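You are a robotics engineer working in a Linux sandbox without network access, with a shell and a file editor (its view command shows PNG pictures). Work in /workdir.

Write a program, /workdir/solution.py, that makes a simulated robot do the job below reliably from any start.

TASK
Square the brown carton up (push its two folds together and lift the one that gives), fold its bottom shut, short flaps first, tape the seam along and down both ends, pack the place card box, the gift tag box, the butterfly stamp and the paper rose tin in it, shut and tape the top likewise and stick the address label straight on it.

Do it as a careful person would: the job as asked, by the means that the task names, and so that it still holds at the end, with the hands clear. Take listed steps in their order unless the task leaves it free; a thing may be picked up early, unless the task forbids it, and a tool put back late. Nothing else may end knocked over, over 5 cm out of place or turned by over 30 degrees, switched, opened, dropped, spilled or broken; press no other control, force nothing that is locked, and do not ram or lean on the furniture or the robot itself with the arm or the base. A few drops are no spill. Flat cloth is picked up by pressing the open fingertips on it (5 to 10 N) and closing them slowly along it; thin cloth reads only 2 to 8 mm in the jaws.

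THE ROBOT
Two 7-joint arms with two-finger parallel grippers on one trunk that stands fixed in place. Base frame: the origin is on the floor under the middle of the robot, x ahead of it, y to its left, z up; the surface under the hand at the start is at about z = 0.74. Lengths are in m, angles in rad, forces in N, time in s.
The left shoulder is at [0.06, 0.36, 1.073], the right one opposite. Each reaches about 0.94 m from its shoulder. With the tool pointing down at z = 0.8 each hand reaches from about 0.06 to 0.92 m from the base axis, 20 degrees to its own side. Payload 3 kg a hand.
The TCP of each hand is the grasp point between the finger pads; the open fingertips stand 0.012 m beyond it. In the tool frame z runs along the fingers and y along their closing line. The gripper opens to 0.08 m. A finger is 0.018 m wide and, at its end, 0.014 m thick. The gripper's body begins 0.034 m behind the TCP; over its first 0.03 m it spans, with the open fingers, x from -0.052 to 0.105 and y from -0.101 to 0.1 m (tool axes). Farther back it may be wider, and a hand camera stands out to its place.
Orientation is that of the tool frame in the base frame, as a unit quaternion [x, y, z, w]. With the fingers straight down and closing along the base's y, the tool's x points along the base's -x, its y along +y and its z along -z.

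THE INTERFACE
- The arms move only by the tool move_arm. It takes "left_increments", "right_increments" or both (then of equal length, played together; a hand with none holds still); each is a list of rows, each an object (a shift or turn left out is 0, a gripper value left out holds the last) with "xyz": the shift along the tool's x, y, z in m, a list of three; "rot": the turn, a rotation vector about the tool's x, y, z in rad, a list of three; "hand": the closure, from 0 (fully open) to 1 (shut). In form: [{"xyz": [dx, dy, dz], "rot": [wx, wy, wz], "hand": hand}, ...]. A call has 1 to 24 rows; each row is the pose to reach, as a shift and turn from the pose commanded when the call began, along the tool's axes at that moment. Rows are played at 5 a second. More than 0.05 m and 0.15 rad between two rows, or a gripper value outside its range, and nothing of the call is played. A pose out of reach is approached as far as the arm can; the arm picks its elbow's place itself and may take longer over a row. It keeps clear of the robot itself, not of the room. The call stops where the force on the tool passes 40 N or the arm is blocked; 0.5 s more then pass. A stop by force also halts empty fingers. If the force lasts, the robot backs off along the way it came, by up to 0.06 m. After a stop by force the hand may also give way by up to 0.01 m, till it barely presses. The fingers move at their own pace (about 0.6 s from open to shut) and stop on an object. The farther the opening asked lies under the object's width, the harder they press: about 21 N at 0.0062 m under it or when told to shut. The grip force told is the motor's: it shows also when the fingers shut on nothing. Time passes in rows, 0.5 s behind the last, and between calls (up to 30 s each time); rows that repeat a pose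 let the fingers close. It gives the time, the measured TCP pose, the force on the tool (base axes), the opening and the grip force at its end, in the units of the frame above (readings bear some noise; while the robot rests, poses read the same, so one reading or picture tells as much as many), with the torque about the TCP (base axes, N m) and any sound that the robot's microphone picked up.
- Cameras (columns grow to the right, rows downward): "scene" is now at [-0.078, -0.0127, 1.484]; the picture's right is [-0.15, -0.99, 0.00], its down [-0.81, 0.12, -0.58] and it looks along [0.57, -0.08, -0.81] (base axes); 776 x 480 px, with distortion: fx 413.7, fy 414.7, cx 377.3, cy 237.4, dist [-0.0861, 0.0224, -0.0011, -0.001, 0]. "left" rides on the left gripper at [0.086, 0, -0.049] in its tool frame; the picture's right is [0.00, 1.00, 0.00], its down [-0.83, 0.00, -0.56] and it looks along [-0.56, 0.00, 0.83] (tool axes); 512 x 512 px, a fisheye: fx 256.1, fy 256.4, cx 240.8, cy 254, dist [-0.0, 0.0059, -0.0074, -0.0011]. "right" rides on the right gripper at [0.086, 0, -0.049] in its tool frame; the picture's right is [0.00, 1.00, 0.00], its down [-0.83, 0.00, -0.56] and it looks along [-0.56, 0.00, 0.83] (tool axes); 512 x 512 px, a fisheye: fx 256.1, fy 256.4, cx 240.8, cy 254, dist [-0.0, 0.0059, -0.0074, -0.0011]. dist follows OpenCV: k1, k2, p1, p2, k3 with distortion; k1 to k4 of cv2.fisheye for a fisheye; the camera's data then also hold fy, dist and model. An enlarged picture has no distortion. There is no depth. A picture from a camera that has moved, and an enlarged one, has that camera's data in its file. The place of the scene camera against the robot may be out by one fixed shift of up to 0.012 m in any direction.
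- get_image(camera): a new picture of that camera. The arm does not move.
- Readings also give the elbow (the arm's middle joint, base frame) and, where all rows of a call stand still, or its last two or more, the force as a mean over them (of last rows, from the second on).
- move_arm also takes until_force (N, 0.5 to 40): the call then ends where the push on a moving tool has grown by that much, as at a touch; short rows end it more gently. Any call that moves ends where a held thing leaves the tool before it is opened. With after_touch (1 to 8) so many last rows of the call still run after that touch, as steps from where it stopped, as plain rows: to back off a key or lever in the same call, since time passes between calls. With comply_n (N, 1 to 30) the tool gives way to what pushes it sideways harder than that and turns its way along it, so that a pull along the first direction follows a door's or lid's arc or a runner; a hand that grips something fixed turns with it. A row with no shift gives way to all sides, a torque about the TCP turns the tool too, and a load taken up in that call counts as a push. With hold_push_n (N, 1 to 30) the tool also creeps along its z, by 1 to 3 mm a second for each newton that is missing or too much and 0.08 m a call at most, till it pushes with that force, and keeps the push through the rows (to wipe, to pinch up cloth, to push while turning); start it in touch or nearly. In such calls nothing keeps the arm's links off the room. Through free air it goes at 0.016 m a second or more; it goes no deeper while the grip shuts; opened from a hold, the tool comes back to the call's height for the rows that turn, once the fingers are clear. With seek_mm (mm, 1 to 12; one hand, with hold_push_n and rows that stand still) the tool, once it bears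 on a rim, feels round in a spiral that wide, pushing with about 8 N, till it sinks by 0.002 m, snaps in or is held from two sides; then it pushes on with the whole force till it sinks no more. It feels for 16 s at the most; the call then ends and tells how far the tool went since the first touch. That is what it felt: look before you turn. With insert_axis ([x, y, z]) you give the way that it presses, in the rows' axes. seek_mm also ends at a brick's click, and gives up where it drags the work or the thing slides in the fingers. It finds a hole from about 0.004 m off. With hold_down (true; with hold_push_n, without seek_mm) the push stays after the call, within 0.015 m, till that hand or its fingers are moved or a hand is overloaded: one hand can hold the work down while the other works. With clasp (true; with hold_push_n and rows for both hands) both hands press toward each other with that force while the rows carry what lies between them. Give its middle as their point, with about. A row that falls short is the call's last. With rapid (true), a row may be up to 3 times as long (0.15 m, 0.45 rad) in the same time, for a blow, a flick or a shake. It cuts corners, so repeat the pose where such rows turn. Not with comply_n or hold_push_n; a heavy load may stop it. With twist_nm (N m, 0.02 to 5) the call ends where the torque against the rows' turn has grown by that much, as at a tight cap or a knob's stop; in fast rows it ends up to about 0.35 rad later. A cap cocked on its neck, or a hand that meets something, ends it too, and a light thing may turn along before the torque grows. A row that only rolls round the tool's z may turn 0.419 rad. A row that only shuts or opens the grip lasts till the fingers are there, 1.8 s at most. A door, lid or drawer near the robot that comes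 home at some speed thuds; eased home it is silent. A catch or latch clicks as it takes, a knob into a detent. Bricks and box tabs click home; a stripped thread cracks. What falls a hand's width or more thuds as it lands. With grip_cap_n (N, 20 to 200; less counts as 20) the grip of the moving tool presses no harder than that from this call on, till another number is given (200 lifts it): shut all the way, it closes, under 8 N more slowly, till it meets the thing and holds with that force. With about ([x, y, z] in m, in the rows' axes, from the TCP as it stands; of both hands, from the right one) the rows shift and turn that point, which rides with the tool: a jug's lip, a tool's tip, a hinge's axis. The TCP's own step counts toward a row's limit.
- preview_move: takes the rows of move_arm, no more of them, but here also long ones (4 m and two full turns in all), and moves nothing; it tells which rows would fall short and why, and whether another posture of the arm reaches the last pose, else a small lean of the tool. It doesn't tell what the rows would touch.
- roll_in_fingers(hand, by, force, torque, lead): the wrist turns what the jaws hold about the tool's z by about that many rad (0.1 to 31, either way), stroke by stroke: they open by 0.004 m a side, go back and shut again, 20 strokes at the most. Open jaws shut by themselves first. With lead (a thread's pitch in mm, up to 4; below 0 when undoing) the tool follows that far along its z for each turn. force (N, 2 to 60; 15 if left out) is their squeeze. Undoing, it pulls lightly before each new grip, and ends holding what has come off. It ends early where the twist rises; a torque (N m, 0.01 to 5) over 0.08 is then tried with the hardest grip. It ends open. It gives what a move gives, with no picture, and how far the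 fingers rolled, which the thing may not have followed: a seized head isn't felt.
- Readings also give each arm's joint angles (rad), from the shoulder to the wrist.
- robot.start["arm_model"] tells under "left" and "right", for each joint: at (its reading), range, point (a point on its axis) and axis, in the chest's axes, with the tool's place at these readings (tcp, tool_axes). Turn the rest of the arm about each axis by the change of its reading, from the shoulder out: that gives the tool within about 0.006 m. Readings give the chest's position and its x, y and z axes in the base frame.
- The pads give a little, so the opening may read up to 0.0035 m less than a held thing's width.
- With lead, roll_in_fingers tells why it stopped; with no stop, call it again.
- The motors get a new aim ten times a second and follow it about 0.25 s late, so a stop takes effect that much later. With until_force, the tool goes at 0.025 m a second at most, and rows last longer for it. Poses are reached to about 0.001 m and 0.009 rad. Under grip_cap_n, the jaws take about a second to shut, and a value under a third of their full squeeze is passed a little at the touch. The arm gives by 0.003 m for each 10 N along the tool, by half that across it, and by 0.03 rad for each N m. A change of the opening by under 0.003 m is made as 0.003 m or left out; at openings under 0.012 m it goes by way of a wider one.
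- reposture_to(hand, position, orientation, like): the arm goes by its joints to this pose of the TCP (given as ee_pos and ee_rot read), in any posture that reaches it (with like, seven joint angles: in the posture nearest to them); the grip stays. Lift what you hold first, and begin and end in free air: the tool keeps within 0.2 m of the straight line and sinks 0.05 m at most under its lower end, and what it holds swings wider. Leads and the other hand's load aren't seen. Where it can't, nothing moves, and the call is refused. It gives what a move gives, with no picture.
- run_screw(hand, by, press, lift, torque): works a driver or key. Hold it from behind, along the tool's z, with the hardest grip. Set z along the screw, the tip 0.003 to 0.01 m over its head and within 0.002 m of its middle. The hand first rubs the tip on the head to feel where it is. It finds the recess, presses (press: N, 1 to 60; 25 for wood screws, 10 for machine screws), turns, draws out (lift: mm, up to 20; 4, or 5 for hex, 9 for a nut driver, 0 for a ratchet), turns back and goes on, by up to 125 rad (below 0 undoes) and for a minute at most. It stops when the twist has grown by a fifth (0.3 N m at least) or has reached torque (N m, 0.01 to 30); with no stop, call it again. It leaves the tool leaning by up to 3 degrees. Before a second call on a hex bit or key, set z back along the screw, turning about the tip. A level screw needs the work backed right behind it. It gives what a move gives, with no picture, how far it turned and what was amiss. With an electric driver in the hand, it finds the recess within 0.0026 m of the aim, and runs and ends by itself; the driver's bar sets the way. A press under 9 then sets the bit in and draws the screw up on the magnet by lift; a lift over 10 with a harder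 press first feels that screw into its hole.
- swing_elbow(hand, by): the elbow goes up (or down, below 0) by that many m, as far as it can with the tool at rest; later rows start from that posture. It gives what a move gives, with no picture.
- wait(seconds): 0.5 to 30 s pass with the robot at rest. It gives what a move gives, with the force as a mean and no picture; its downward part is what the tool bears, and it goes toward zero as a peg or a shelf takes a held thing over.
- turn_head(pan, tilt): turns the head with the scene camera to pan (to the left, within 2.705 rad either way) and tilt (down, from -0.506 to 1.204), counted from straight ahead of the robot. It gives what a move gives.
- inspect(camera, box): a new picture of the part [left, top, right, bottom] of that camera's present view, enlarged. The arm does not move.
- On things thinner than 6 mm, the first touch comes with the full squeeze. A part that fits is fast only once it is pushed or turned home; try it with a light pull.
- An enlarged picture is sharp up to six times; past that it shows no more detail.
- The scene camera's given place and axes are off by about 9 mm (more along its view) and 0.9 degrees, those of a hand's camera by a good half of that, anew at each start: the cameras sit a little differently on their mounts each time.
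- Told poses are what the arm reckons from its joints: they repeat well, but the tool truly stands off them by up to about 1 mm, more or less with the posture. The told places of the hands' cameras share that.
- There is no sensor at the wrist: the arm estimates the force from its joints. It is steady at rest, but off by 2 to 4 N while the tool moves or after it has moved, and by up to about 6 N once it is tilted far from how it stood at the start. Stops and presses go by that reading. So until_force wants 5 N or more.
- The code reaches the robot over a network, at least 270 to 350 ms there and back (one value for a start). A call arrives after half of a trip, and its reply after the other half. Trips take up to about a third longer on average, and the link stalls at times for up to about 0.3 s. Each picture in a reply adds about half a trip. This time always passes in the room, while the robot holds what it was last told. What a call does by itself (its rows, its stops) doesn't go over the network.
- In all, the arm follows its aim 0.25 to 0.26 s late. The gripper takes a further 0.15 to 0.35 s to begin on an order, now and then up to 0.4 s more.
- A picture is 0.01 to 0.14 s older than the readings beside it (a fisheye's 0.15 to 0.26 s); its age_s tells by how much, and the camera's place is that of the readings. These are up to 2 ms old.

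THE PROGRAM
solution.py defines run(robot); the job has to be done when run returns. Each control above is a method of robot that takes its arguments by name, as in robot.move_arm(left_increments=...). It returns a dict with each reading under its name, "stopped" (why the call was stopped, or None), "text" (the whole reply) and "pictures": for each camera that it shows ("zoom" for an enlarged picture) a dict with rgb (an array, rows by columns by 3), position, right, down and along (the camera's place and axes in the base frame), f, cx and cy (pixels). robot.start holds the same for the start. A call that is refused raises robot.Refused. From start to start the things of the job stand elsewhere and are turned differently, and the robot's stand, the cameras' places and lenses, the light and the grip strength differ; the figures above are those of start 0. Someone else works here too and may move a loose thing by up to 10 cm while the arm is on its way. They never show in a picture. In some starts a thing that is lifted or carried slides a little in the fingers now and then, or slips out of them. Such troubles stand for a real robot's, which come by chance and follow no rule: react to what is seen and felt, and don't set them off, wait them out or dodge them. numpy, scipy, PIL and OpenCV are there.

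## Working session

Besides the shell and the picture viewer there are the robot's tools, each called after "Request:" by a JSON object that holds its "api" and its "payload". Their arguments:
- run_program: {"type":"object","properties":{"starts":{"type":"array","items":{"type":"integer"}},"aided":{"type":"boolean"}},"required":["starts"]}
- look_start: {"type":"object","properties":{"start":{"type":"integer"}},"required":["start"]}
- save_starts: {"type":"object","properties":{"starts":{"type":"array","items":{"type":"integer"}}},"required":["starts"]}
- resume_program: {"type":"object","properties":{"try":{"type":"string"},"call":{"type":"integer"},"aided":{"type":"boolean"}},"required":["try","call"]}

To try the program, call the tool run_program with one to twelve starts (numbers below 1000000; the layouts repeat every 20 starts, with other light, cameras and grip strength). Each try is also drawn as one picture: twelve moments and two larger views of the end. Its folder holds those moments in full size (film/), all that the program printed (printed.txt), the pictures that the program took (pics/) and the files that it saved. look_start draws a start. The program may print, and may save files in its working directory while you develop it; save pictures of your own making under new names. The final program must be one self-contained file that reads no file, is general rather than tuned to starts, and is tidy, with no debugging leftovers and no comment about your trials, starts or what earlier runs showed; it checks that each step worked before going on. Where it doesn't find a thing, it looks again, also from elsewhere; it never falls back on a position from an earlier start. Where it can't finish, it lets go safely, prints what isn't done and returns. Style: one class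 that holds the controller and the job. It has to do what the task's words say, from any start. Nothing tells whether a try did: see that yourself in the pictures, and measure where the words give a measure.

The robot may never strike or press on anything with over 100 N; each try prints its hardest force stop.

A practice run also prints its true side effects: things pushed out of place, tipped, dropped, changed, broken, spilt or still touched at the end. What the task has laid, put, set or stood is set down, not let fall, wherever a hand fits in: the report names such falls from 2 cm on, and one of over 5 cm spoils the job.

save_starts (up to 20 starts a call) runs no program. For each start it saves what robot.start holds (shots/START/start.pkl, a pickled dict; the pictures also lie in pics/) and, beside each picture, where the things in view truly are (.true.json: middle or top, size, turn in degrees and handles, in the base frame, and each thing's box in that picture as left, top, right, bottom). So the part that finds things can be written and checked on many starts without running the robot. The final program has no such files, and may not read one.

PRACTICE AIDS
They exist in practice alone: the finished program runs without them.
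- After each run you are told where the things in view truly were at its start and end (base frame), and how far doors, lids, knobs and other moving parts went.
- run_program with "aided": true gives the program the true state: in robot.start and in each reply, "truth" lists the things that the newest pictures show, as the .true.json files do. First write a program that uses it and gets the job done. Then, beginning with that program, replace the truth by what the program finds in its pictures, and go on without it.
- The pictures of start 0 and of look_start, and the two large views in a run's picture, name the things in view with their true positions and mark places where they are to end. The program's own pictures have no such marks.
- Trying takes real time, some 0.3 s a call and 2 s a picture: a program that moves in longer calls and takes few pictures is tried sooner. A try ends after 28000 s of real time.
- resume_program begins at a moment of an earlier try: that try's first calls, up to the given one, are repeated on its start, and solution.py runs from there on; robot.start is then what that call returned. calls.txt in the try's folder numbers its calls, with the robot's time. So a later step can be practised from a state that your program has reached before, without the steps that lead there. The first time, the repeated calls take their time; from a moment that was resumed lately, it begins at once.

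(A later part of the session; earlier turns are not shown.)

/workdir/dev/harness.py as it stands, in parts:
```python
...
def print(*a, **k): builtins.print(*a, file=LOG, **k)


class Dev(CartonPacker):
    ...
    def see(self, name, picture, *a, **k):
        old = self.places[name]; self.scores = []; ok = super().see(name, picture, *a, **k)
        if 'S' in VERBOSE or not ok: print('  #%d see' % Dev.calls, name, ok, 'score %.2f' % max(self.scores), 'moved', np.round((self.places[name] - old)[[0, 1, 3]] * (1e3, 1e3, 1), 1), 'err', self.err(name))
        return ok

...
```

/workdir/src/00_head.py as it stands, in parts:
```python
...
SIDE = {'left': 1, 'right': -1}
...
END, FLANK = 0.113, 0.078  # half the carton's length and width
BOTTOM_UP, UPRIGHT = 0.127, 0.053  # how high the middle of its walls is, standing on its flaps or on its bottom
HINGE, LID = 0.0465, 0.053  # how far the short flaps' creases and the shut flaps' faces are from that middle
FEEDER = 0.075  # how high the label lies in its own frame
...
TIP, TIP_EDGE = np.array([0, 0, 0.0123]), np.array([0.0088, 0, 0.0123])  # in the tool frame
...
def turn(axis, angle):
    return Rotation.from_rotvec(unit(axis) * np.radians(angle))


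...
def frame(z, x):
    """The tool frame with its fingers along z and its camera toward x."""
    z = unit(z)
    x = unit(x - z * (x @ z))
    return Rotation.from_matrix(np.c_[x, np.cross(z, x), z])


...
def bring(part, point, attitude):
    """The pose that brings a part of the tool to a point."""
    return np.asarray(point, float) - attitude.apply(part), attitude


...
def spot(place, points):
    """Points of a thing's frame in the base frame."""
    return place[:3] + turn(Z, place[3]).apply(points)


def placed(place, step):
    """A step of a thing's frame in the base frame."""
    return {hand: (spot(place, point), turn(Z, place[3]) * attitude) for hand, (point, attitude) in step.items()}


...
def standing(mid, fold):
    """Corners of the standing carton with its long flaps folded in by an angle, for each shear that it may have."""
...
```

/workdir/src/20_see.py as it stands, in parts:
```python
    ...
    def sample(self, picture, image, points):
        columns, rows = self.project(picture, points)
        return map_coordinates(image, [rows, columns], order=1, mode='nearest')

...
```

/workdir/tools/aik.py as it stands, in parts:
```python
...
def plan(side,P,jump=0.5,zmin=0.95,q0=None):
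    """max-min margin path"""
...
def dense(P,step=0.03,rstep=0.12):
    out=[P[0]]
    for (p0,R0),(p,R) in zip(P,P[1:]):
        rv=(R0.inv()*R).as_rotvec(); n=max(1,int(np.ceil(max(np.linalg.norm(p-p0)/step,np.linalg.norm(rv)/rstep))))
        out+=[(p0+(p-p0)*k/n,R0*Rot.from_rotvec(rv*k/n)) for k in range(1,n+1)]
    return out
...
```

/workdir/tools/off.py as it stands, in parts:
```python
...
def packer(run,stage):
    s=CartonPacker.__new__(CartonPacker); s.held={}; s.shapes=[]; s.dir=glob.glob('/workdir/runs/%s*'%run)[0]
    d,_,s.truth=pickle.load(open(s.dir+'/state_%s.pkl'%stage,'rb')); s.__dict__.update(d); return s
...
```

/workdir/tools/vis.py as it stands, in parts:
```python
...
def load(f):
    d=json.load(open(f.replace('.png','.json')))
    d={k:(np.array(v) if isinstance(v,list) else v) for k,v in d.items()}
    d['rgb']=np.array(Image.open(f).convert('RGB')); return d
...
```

View /tmp/m.png

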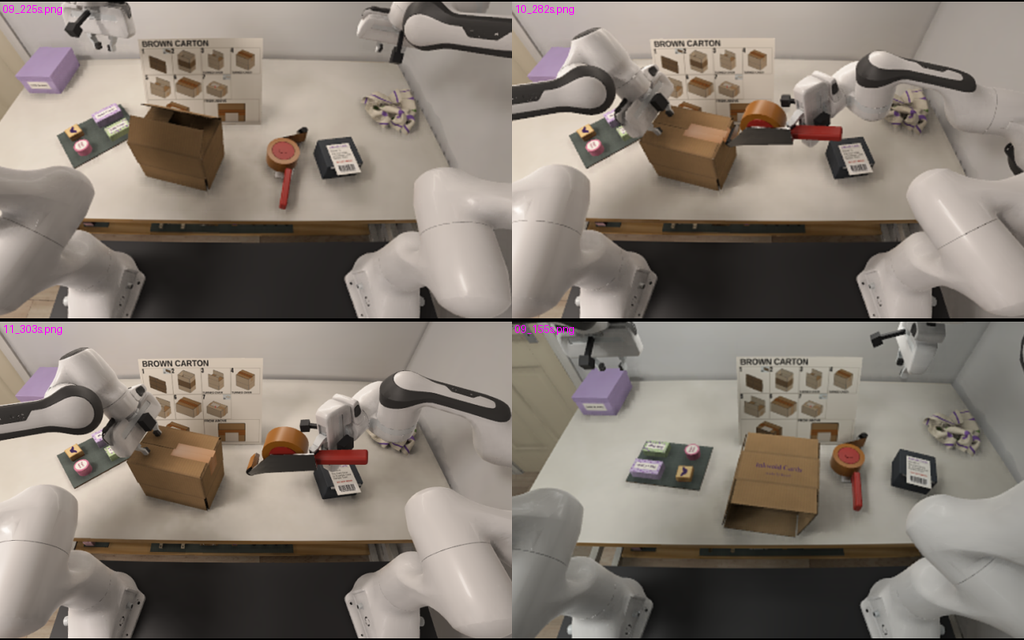

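```bash
cd /workdir
cat > /tmp/a.py <<'E'
import sys; sys.path.insert(0,'/workdir/tools')
from p12 import *
def lab(pitch,along,h,flip=1): return bring(TIP,(along,0,FEEDER+h),turn(Y,pitch)*frame(X,-Y*flip))
def path(L,pitch,flip,hand): return [placed(L,{hand:lab(pitch,a,h,flip)})[hand] for a,h in((-0.072,0.05),(-0.072,-0.004),(-0.036,-0.004),(-0.04,0.012),(-0.058,0.027),(-0.07,0.07))]
for k in (10,0,19,13,5,12,1,18,14,8,9,7):
    L=A[k]['feeder']; out=[]
    for hand in ('right','left'):
      for pitch in (55,70):
        for flip in (1,-1):
            m,Q=aik.plan(SIDE[hand],aik.dense(path(L,pitch,flip,hand)),zmin=0.95,jump=0.35); out.append((m,hand[0],pitch,flip,Q))
    print(k,L[[0,1,3]],' '.join('%s%d%+d:%.2f'%(h,p,f,m) for m,h,p,f,Q in out))
    if k in(10,0,19,5):
        for m,h,p,f,Q in out:
            if m>0.1 and h=='r': print('      ',h,p,f,np.round(Q[2],2))
E
python3 /tmp/a.py
```

```text
10 [ 0.406 -0.306  8.   ] r55+1:-0.50 r55-1:-0.50 r70+1:-0.50 r70-1:-0.50 l55+1:0.31 l55-1:0.32 l70+1:0.63 l70-1:0.61
0 [  0.439  -0.511 -18.   ] r55+1:0.17 r55-1:0.17 r70+1:0.31 r70-1:0.31 l55+1:-1.00 l55-1:-1.00 l70+1:-1.00 l70-1:-1.00
       r 55 1 [ 0.96 -0.63 -1.83  2.87 -2.69  0.45  0.34  0.01 -0.57  1.32]
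       r 55 -1 [ 0.96 -0.61 -1.83  2.87 -2.69  0.45 -2.78  0.01 -0.57  1.32]
       r 70 1 [-1.43  0.2   0.79  2.7  -2.49  0.03  0.55  0.13 -0.47  1.37]
       r 70 -1 [-1.44  0.2   0.79  2.7  -2.48  0.03 -2.6   0.13 -0.47  1.37]
19 [ 0.468 -0.418 -4.   ] r55+1:0.18 r55-1:0.18 r70+1:0.30 r70-1:0.30 l55+1:-1.00 l55-1:-1.00 l70+1:-1.00 l70-1:-1.00
       r 55 1 [-1.94  0.64  1.3   2.86 -2.67  0.45  0.31  0.06 -0.58  1.31]
       r 55 -1 [-1.93  0.63  1.3   2.86 -2.68  0.45 -2.81  0.06 -0.58  1.32]
       r 70 1 [ 1.93 -0.21 -2.35  2.69 -2.45  0.03  0.49  0.16 -0.45  1.37]
       r 70 -1 [ 1.93 -0.21 -2.35  2.69 -2.44  0.03 -2.66  0.16 -0.45  1.37]
13 [  0.459  -0.399 -25.   ] r55+1:0.19 r55-1:0.18 r70+1:0.24 r70-1:0.24 l55+1:0.38 l55-1:0.29 l70+1:-1.00 l70-1:-1.00
5 [  0.433  -0.347 -38.   ] r55+1:0.24 r55-1:0.28 r70+1:0.17 r70-1:0.17 l55+1:0.42 l55-1:0.83 l70+1:0.09 l70-1:0.83
       r 55 1 [ 1.81  0.59 -1.41  2.75 -2.18 -0.03  1.78  0.09 -0.16  1.33]
       r 55 -1 [ 1.8   0.65 -1.34  2.69 -2.44 -0.08 -1.01  0.09 -0.14  1.31]
       r 70 1 [ 1.3   0.35 -0.73  2.6   2.61 -0.2  -2.93  0.16 -0.21  1.35]
       r 70 -1 [ 1.3   0.36 -0.74  2.59  2.63 -0.2   0.19  0.16 -0.21  1.35]
12 [  0.476  -0.317 -15.   ] r55+1:0.23 r55-1:0.23 r70+1:0.25 r70-1:0.26 l55+1:0.66 l55-1:0.80 l70+1:0.42 l70-1:0.78
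1 [  0.504  -0.389 -40.   ] r55+1:0.32 r55-1:0.32 r70+1:0.26 r70-1:0.26 l55+1:0.09 l55-1:0.57 l70+1:-1.00 l70-1:0.38
18 [ 0.501 -0.527 20.   ] r55+1:0.31 r55-1:0.32 r70+1:0.36 r70-1:0.37 l55+1:-1.00 l55-1:-1.00 l70+1:-1.00 l70-1:-1.00
14 [ 0.499 -0.448  8.   ] r55+1:0.35 r55-1:0.30 r70+1:0.24 r70-1:0.24 l55+1:-1.00 l55-1:-1.00 l70+1:-1.00 l70-1:-1.00
8 [ 0.521 -0.468  7.   ] r55+1:0.42 r55-1:0.35 r70+1:0.29 r70-1:0.28 l55+1:-1.00 l55-1:-1.00 l70+1:-1.00 l70-1:-1.00
9 [ 0.521 -0.459 22.   ] r55+1:0.34 r55-1:0.34 r70+1:0.33 r70-1:0.33 l55+1:-1.00 l55-1:-1.00 l70+1:-1.00 l70-1:-1.00
7 [ 0.544 -0.435  0.   ] r55+1:0.39 r55-1:0.39 r70+1:0.32 r70-1:0.31 l55+1:-1.00 l55-1:-1.00 l70+1:-1.00 l70-1:-1.00
```

```bash
cd /workdir; cat > /tmp/a.py <<'E'
exec(open('/workdir/tools/off.py').read())
for r in ('074_start9','074_start5','074_start3'):
    s=packer(r,5); fs=sorted(glob.glob('/workdir/runs/%s/look_bare*.pkl'%r),key=lambda f:int(f.split('_')[-1][:-4]))
    for k,f in enumerate(fs):
        if k==1: continue
        p,s.places,truth,_,_=pickle.load(open(f,'rb')); mid=BOTTOM_UP if k<2 else UPRIGHT; top=mid+LID; s.shapes=standing(mid,90)
        old=s.places['carton']; ok=s.see('carton',p,0.03); P=s.places['carton']
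        rgb=cv2.GaussianBlur(p['rgb'].astype(np.float32),(0,0),1)/p['white']; m=np.log((rgb[...,0]+.02)/(rgb[...,1]+.02))
        line=[(y,top) for y in np.arange(0.07,-0.11,-0.016)]+[(-END,top-d) for d in(0.012,0.022,0.032,0.042,0.052,0.062,0.072)]
        v={x:s.sample(p,m,spot(P,[(x,y,z) for y,z in line])) for x in(-0.042,-0.011,0.011,0.042)}
        d=np.minimum(v[-0.011]-v[-0.042],v[0.011]-v[0.042])
        print(r[-6:],k,ok,np.round((P-old)[[0,1,3]]*(1e3,1e3,1),1),'card %.2f'%np.median(v[0.042]),np.round(d*100).astype(int))
E
python3 /tmp/a.py
```

```text
start9 0 True [ 0.9 -0.3 -0.8] card 0.21 [ 0  0  0 -1 19 21 21 21 20 21 20 20 16 14 14 14 14 11  0]
start9 2 True [ 0.9 -1.6  0.4] card 0.21 [ 0 -1  0  1 21 21 21 21 21 20 19 20 17 17 16 16 18 18 15]
start9 3 True [ 0.9 -1.6  0.7] card 0.21 [19 20 19 21 21 21 21 21 21 20 20 21 17 16 15 16 18 17 16]
start5 0 True [ 3.4 -1.9  0. ] card 0.20 [-2 -1 -1  1 20 21 21 21 22 20 20 22 14 16 15 12 13  8 -1]
start5 2 True [ 1.9 -3.1 -0.7] card 0.19 [ 0  0  0 -1 21 21 20 22 20 20 20 20 15 13 15 14 15 15 15]
start5 3 True [ 2.8 -3.8 -0.1] card 0.18 [19 19 19 19 20 20 21 21 20 21 19 20 17 16 14 15 15 16 14]
start3 0 True [3.1 3.7 0. ] card 0.20 [-1  0  0  1 20 21 21 20 21 21 21 20 15 14 15 15 14  9  1]
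start3 2 True [ 3.1  2.8 -0.1] card 0.20 [-1  0  0  0 19 21 22 21 21 21 20 18 14 15 15 14 17 16 15]
```

```bash
cd /workdir; wc -l src/*; cat src/00_head.py src/10_move.py
```

```text
  195 src/00_head.py
  136 src/10_move.py
   83 src/20_see.py
  143 src/22_find.py
   43 src/25_room.py
  109 src/30_poses.py
  222 src/40_carton.py
  125 src/50_tape.py
   28 src/60_pack.py
   56 src/70_label.py
   18 src/90_run.py
 1158 total
"""Squares up, tapes, packs and labels a carton with two arms.

Lengths are in m and angles in degrees (joint angles in rad). A hand's pose is (position, Rotation) and a step
is {hand: pose}. A thing's place is (x, y, z, yaw), with z the level that it stands on. The carton's own frame
has y along its seam, so that x points away from the robot at a yaw of 0.
"""
import cv2
import numpy as np
from scipy.ndimage import map_coordinates
from scipy.optimize import least_squares
from scipy.spatial.transform import Rotation

X, Y, Z = np.eye(3)
SIDE = {'left': 1, 'right': -1}
AXES = ('right', 'down', 'along')
TABLE = 0.74
SHOULDER = np.array([0.06, 0.36, 1.073])  # the left one
END, FLANK = 0.113, 0.078  # half the carton's length and width
BOTTOM_UP, UPRIGHT = 0.127, 0.053  # how high the middle of its walls is, standing on its flaps or on its bottom
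HINGE, LID = 0.0465, 0.053  # how far the short flaps' creases and the shut flaps' faces are from that middle
FEEDER = 0.075  # how high the label lies in its own frame
SPREAD = 44  # how far long flaps lean out after they have been bent level
TIP, TIP_EDGE = np.array([0, 0, 0.0123]), np.array([0.0088, 0, 0.0123])  # in the tool frame


def unit(v):
    return np.asarray(v, float) / np.linalg.norm(v)


def turn(axis, angle):
    return Rotation.from_rotvec(unit(axis) * np.radians(angle))


def heading(yaw):
    return turn(Z, yaw).apply(X)


def wrap(angle, period=360):
    return (angle + period / 2) % period - period / 2


def frame(z, x):
    """The tool frame with its fingers along z and its camera toward x."""
    z = unit(z)
    x = unit(x - z * (x @ z))
    return Rotation.from_matrix(np.c_[x, np.cross(z, x), z])


DOWN = frame(-Z, -X)


def bring(part, point, attitude):
    """The pose that brings a part of the tool to a point."""
    return np.asarray(point, float) - attitude.apply(part), attitude


def apart(place, other):
    """The distance between places, with a degree of yaw counted as 2 mm."""
    return np.linalg.norm((place - other) * (1, 1, 0, 0.002), axis=-1)


def spot(place, points):
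    """Points of a thing's frame in the base frame."""
    return place[:3] + turn(Z, place[3]).apply(points)


def placed(place, step):
    """A step of a thing's frame in the base frame."""
    return {hand: (spot(place, point), turn(Z, place[3]) * attitude) for hand, (point, attitude) in step.items()}


def shifted(step, shift):
    return {hand: (point + shift, attitude) for hand, (point, attitude) in step.items()}


def edge(start, end, z, drop=0.0, count=8):
    """Outline rows (point, outward normal, height of the face below) of an edge with the thing on its left."""
    (x0, y0), (x1, y1) = start, end
    normal = unit([y1 - y0, x0 - x1, 0])
    return np.array([[x0 + (x1 - x0) * t, y0 + (y1 - y0) * t, z, *normal, drop]
                     for t in (np.arange(count) + 1) / (count + 1)])


def block(x0, x1, y0, y1, z, drop=0.0, count=8):
    corners = [(x0, y0), (x1, y0), (x1, y1), (x0, y1)]
    return np.vstack([edge(corners[i - 1], corners[i], z, drop, count) for i in range(4)])


def disc(x, y, radius, z, drop=0.0, count=24):
    normals = [heading(360 * k / count) for k in range(count)]
    return np.array([[x + radius * n[0], y + radius * n[1], z, *n, drop] for n in normals])


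def lying(reach, *angles):
    """Corners of the carton on its side, for each angle of its end walls. Its middle counts where it is held."""
    return [np.array([(x, y - 0.8 * up[1], 0.003 + z) + k * up for x in (-BOTTOM_UP, reach) for k in (0, 1)
                      for y, z in ((-END, 0), (END, 0), (-0.108, 0.006 * k - 0.003), (0.108, 0.006 * k - 0.003))])
            for up in (turn(X, -angle).apply(-0.15 * Y) for angle in angles)]


def standing(mid, fold):
    """Corners of the standing carton with its long flaps folded in by an angle, for each shear that it may have."""
    rim = (0.0765 - 0.075 * np.sin(np.radians(fold)), 0.108, mid + 0.051 + 0.075 * np.cos(np.radians(fold)))
    corners = [rim] + [(x, y, z) for x, y in ((FLANK, 0.108), (0.073, END)) for z in (0.002, mid + 0.05)]
    if fold <= 0:
        corners.append((0.072, END, mid + 0.122))
    return [np.array([(a * x, b * y + shear * a * x, z) for x, y, z in corners for a in (-1, 1) for b in (-1, 1)])
            for shear in (-0.04, 0, 0.04)]


def leaning(outline, angle):
    """An outline drawn on a sheet that rises along x at that angle."""
    rise = turn(Y, -angle)
    return np.c_[rise.apply(outline[:, :3]), rise.apply(outline[:, 3:6]), outline[:, 6]]


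# What is looked for: its colour and its outline in its own frame.
LOOKS = {
    'flat carton': ('brown', np.vstack([
        edge((0.127, -0.26), (0.127, -0.04), 0.011, 0.008, 9), edge((0.127, -0.04), (0.127, 0.11), 0.004, 0.004, 6),
        edge((-0.127, 0.11), (-0.127, -0.11), 0.006, 0.006, 9), edge((-0.125, -0.11), (-0.125, -0.26), 0.009, 0.005, 6),
        edge((0.05, 0.111), (-0.05, 0.111), 0.008, 0.008, 10), edge((-0.05, -0.261), (0.05, -0.261), 0.012, 0.008, 10)])),
    'gun': ('red', np.vstack([
        disc(0.1268, 0.026, 0.036, 0.054), edge((-0.055, -0.011), (0.07, -0.011), 0.04, 0.022),
        edge((0.07, 0.011), (-0.055, 0.011), 0.04, 0.022)])),
    'label': ('light', np.vstack([
        edge((-0.025, -0.038), (0.057, -0.038), 0.075), edge((0.057, -0.038), (0.057, 0.038), 0.075),
        edge((0.057, 0.038), (-0.025, 0.038), 0.075)])),
    'feeder': ('dark', block(-0.039, 0.079, -0.06, 0.06, 0.075, 0.075)),
    'board': ('dark', block(-0.095, 0.095, -0.13, 0.13, 0.006, 0.006)),
    'table edge': ('light', edge((0, 0.4), (0, -0.4), 0, count=40)),
    'leaflet': ('brown', leaning(np.vstack([
        disc(0.049, 0.104, 0.04, 0, count=12), block(0.006, 0.079, -0.146, -0.049, 0, count=3)]
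        + [disc(0.138, y, 0.036, 0, count=10) for y in (0.15, 0.05, -0.05)]), 67)),
    'place card box': ('purple', block(-0.05, 0.05, -0.0275, 0.0275, 0.032, 0.032)),
    'gift tag box': ('green', block(-0.0425, 0.0425, -0.025, 0.025, 0.028, 0.028)),
    'butterfly stamp': ('brown', block(-0.025, 0.025, -0.025, 0.025, 0.026, 0.022)),
    'paper rose tin': ('pink', disc(0, 0, 0.026, 0.032, 0.032)),
    'finger pads': ('dark', np.vstack([
        edge((0.0063, 0.041), (0.0063, 0.051), 0.0123, count=5), edge((-0.0055, 0.04), (0.0063, 0.04), 0.0123, count=5),
        edge((0.0063, -0.051), (0.0063, -0.041), 0.0123, count=5), edge((0.0063, -0.04), (-0.0055, -0.04), 0.0123, count=5)])),
}
# By how much each may be turned from where it is expected, and the least share of its outline that has to show.
SEARCH = {'flat carton': (40, 0.3), 'gun': (35, 0.45), 'label': (15, 0.6), 'feeder': (45, 0.35), 'board': (90, 0.35),
          'table edge': (15, 0.4), 'leaflet': (25, 0.15), 'place card box': (90, 0.35), 'gift tag box': (90, 0.22),
          'butterfly stamp': (45, 0.4), 'paper rose tin': (0, 0.35), 'carton': (30, 0.38)}
# Hue (degrees from red toward yellow) and the saturation from which a pixel counts fully.
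HUES = {'brown': (31, 0.35), 'red': (0, 0.45), 'purple': (-94, 0.13), 'green': (90, 0.16), 'pink': (-24, 0.25)}

# What is packed, in order: its length, width and height.
GOODS = {'place card box': (0.1, 0.055, 0.032), 'gift tag box': (0.085, 0.05, 0.028),
         'butterfly stamp': (0.05, 0.05, 0.026), 'paper rose tin': (0.052, 0.052, 0.032)}

# How each is packed: the hand's pitch, where it grips along the thing, and the thing's x and z in the carton.
# The hand fits in on the middle line only, and the short flaps swing in beside it, so the things are stacked.
STOWAGE = {'place card box': (30, 0.014, -0.012, 0.003), 'gift tag box': (25, 0, -0.012, 0.035),
           'butterfly stamp': (25, 0, -0.04, 0.063), 'paper rose tin': (10, 0, 0.016, 0.063)}

# How the carton is clasped for each quarter turn: its extent (x from, x to, z from, z to) about the middle of its
# walls, the point (x, z) on the end walls that is held, and the roll of the hands at the start.
STAND_UP = ((-0.127, 0.127, -0.078, 0.078), (-0.018, 0.045), -45)
LAY_DOWN = ((-0.078, 0.078, -0.127, 0.053), (-0.045, 0.018), -45)
SET_UPRIGHT = ((-0.127, 0.053, -0.078, 0.078), (-0.052, 0.046), -90)
# The hand's tilt and grasp point, in the gun's frame, at which the palm keeps the heavy nose from sinking.
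GUN_HELD = (34.2, (0.057, 0, 0.0378))
HANDLE = 0.022
ROLLER = np.array([0.2357, -0.0314, 0.029])

# Joint angles to aim for, from the shoulder out.
AT_REST = (-1.58, 0.59, 1.7, 2.04, -0.62, 1.26, 0.37)
ELBOW_UP = (0.0, -0.4, 0.0, 2.4, 0.0, 1.0, 2.0)
CLASPING = (-0.5, 0.4, 0.6, 2.4, 1.6, 1.3, -0.5)
AT_GUN = (-1.66, 0.85, 1.66, 2.63, -1.37, 0.85, -2.11)
AT_LABEL = (-1.5, 0.6, 1.05, 2.55, -2.3, 0.15, 0.0)
POSTURES = (AT_REST, CLASPING, ELBOW_UP, AT_GUN, (-1.2, 1.0, 1.6, 2.6, 2.3, 0.4, -1.4), (0.8, 0.7, -1.4, 2.4, 1.4, 2.4, -0.8))

# The room that things take, as blocks (x from, x to, y from, y to, height) in their own frames.
BULK = {
    'gun': [(-0.063, 0.08, -0.012, 0.012, 0.044), (0.075, 0.179, 0.004, 0.048, 0.058),
            (0.09, 0.164, -0.012, 0.064, 0.058), (0.105, 0.149, -0.026, 0.078, 0.058), (0.16, 0.247, -0.044, 0.0, 0.056)],
    'flat carton': [(-0.127, 0.127, -0.26, 0.11, 0.012)],
    'carton': [(-FLANK, FLANK, -END, END, 0.22)],
    'site': [(-x, x, -y, y, 0) for x, y in ((0.137, 0.05), (0.1, 0.1), (0.05, 0.137))],
    'feeder': [(-0.057, 0.079, -0.06, 0.06, 0.077)],
    'board': [(-0.095, 0.095, -0.13, 0.13, 0.006)],
    'table edge': [(-1, 0, -1, 1, 0)],
    'leaflet': [(0.014 * k, 0.2, -0.21, 0.21, 0.033 * (k + 1)) for k in range(8)],
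    **{name: [(-a / 2, a / 2, -b / 2, b / 2, c)] for name, (a, b, c) in GOODS.items()},
}
# The hand and the wrist as balls (x, y, z, radius) in the tool frame.
HAND = np.array([(0, y, 0, 0.012) for y in (-0.025, 0.025)]
                + [(0, y, z, 0.026) for y in (-0.08, -0.04, 0, 0.04, 0.08) for z in (-0.057, -0.084)]
                + [(-0.036, 0, -0.055, 0.018), (0.09, 0, -0.065, 0.023)]
                + [(0, 0, -z, 0.045) for z in (0.13, 0.17, 0.21, 0.25)])


class CartonPacker:
    def __init__(self, robot):
        self.robot = robot
        self.state = dict(robot.start)
        self.aim = {hand: self.pose(hand) for hand in SIDE}
        self.places = {}
        self.whites = {}
        self.mounts = {camera: (np.zeros(3), Rotation.identity()) for camera in ('scene', *SIDE)}
        self.shapes = []
        self.held = {}
        self.roller = ROLLER
        self.scene = None
        self.gun_home = None

    # ------------------------------------------------------------------ moving

    def call(self, control, **arguments):
        try:
            reply = getattr(self.robot, control)(**arguments)
        except self.robot.Refused as refusal:
            raise RuntimeError(f'{control} was refused: {refusal}') from refusal
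        self.state.update(reply)
        return reply

    def pose(self, hand):
        return np.array(self.state[f'{hand}_ee_pos']), Rotation.from_quat(self.state[f'{hand}_ee_rot'])

    def force(self, hand):
        return np.array(self.state[f'{hand}_force'])

    def gap(self, hand):
        return self.state[f'{hand}_finger_gap']

    def arrived(self, hand):
        """Whether the hand is at its aim, allowing for how far the arm gives under load."""
        (point, attitude), (aim, aimed) = self.pose(hand), self.aim[hand]
        return (np.linalg.norm(point - aim) < 0.006 + np.linalg.norm(self.force(hand)) / 2200
                and (attitude.inv() * aimed).magnitude() < 0.08)

    def increments(self, hands, steps, **closure):
        """Steps as the robot takes them: from the present aim and along the tool's axes."""
        rows = {}
        for hand in hands:
            origin, back = self.aim[hand][0], self.aim[hand][1].inv()
            rows[f'{hand}_increments'] = [
                {'xyz': back.apply(step[hand][0] - origin).tolist(), 'rot': (back * step[hand][1]).as_rotvec().tolist(),
                 **closure} for step in steps if hand in step]
        return rows

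    def move(self, *steps, pace=0.045, gap=None, dwell=0, **options):
        """Goes through the steps in straight lines, pace m a row. Returns False if until_force ended it."""
        hands = [hand for hand in SIDE if any(hand in step for step in steps)]
        last, rows = {hand: self.aim[hand] for hand in hands}, []
        for step in steps:
            goal = {**last, **step}
            ways = {hand: (goal[hand][0] - point, (attitude.inv() * goal[hand][1]).as_rotvec())
                    for hand, (point, attitude) in last.items()}
            count = max(1, *(int(np.ceil(max(np.linalg.norm(shift) / pace, np.linalg.norm(spin) / 0.14)))
                             for shift, spin in ways.values()))
            rows += [{hand: (last[hand][0] + shift * k / count, last[hand][1] * Rotation.from_rotvec(spin * k / count))
                      for hand, (shift, spin) in ways.items()} for k in range(1, count + 1)]
            last = goal
        rows += [last] * dwell
        closure = {} if gap is None else {'hand': 1 - gap / 0.08}
        for first in range(0, len(rows), 24):
            batch = rows[first:first + 24]
            stopped = self.call('move_arm', **self.increments(hands, batch, **closure), **options)['stopped']
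            self.aim.update(batch[-1])
            short = [hand for hand in hands if not self.arrived(hand)]
            if stopped or short:
                self.aim.update({hand: self.pose(hand) for hand in hands})
                if stopped and 'until_force' in options:
                    return False
                raise RuntimeError(stopped or f'the {short[0]} hand fell short of its pose')
        return True

    def shift(self, hands, by, **options):
        return self.move(shifted({hand: self.aim[hand] for hand in hands}, by), **options)

    def grip(self, hand, gap, **options):
        self.move({hand: self.aim[hand]}, gap=gap, dwell=3, **options)

    def press(self, hand, direction, force, most):
        """Goes on along a direction until the hand is pushed back with that force, and tells how far it went."""
        free, gone = self.force(hand), 0.0
        while (missing := force - (free - self.force(hand)) @ direction) > 0:
            if gone > most:
                raise RuntimeError(f'the {hand} hand found nothing to press on')
            stride = np.clip(missing / 2200, 0.0008, 0.003)
            self.shift([hand], stride * direction)
            gone += stride
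        return gone

    def repose(self, hand, pose, like):
        """Goes through free air by the joints, into the posture nearest to the given one. Tells whether it can."""
        try:
            reply = self.robot.reposture_to(hand=hand, position=pose[0].tolist(), orientation=pose[1].as_quat().tolist(),
                                            like=list(like))
        except self.robot.Refused:
            return False
        self.state.update(reply)
        self.aim[hand] = self.pose(hand)
        if reply['stopped']:
            raise RuntimeError(reply['stopped'])
        return True

    def prepare(self, hand, pose, like, steps):
        """Goes to a pose in a posture, the given one if possible, from which the arm can take all the steps."""
        for posture in (like, *(other for other in POSTURES if other != like)):
            if (self.repose(hand, pose, posture)
                    and 'every row is in reach' in self.call('preview_move', **self.increments([hand], steps))['text']):
                return
        self.repose(hand, pose, like)

    def lifted(self, hands, height):
        """The step that takes hands straight up to a height, unless they are higher."""
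        return {hand: (np.append(self.aim[hand][0][:2], max(self.aim[hand][0][2], height)), self.aim[hand][1])
                for hand in hands}

    def rise(self, hands, height):
        if any(self.aim[hand][0][2] < height - 0.005 for hand in hands):
            self.move(self.lifted(hands, height))

    def rest(self, hands=tuple(SIDE)):
        """Takes the empty hands up and to the sides, out of the scene camera's view of the work."""
        hands = [hand for hand in hands if hand not in self.held]
        if not hands:
            return
        homes = {hand: (np.array([0.6, 0.4 * SIDE[hand], 1.08]), DOWN) for hand in hands}
        self.move(*[self.lifted(hands, 1.08)] * 2, {hand: (homes[hand][0], self.aim[hand][1]) for hand in hands})
        for hand in hands:
            if np.abs(np.array(self.state[f'{hand}_joint angles']) - AT_REST).max() > 0.6:
                self.repose(hand, homes[hand], AT_REST)
        self.move(homes)
```

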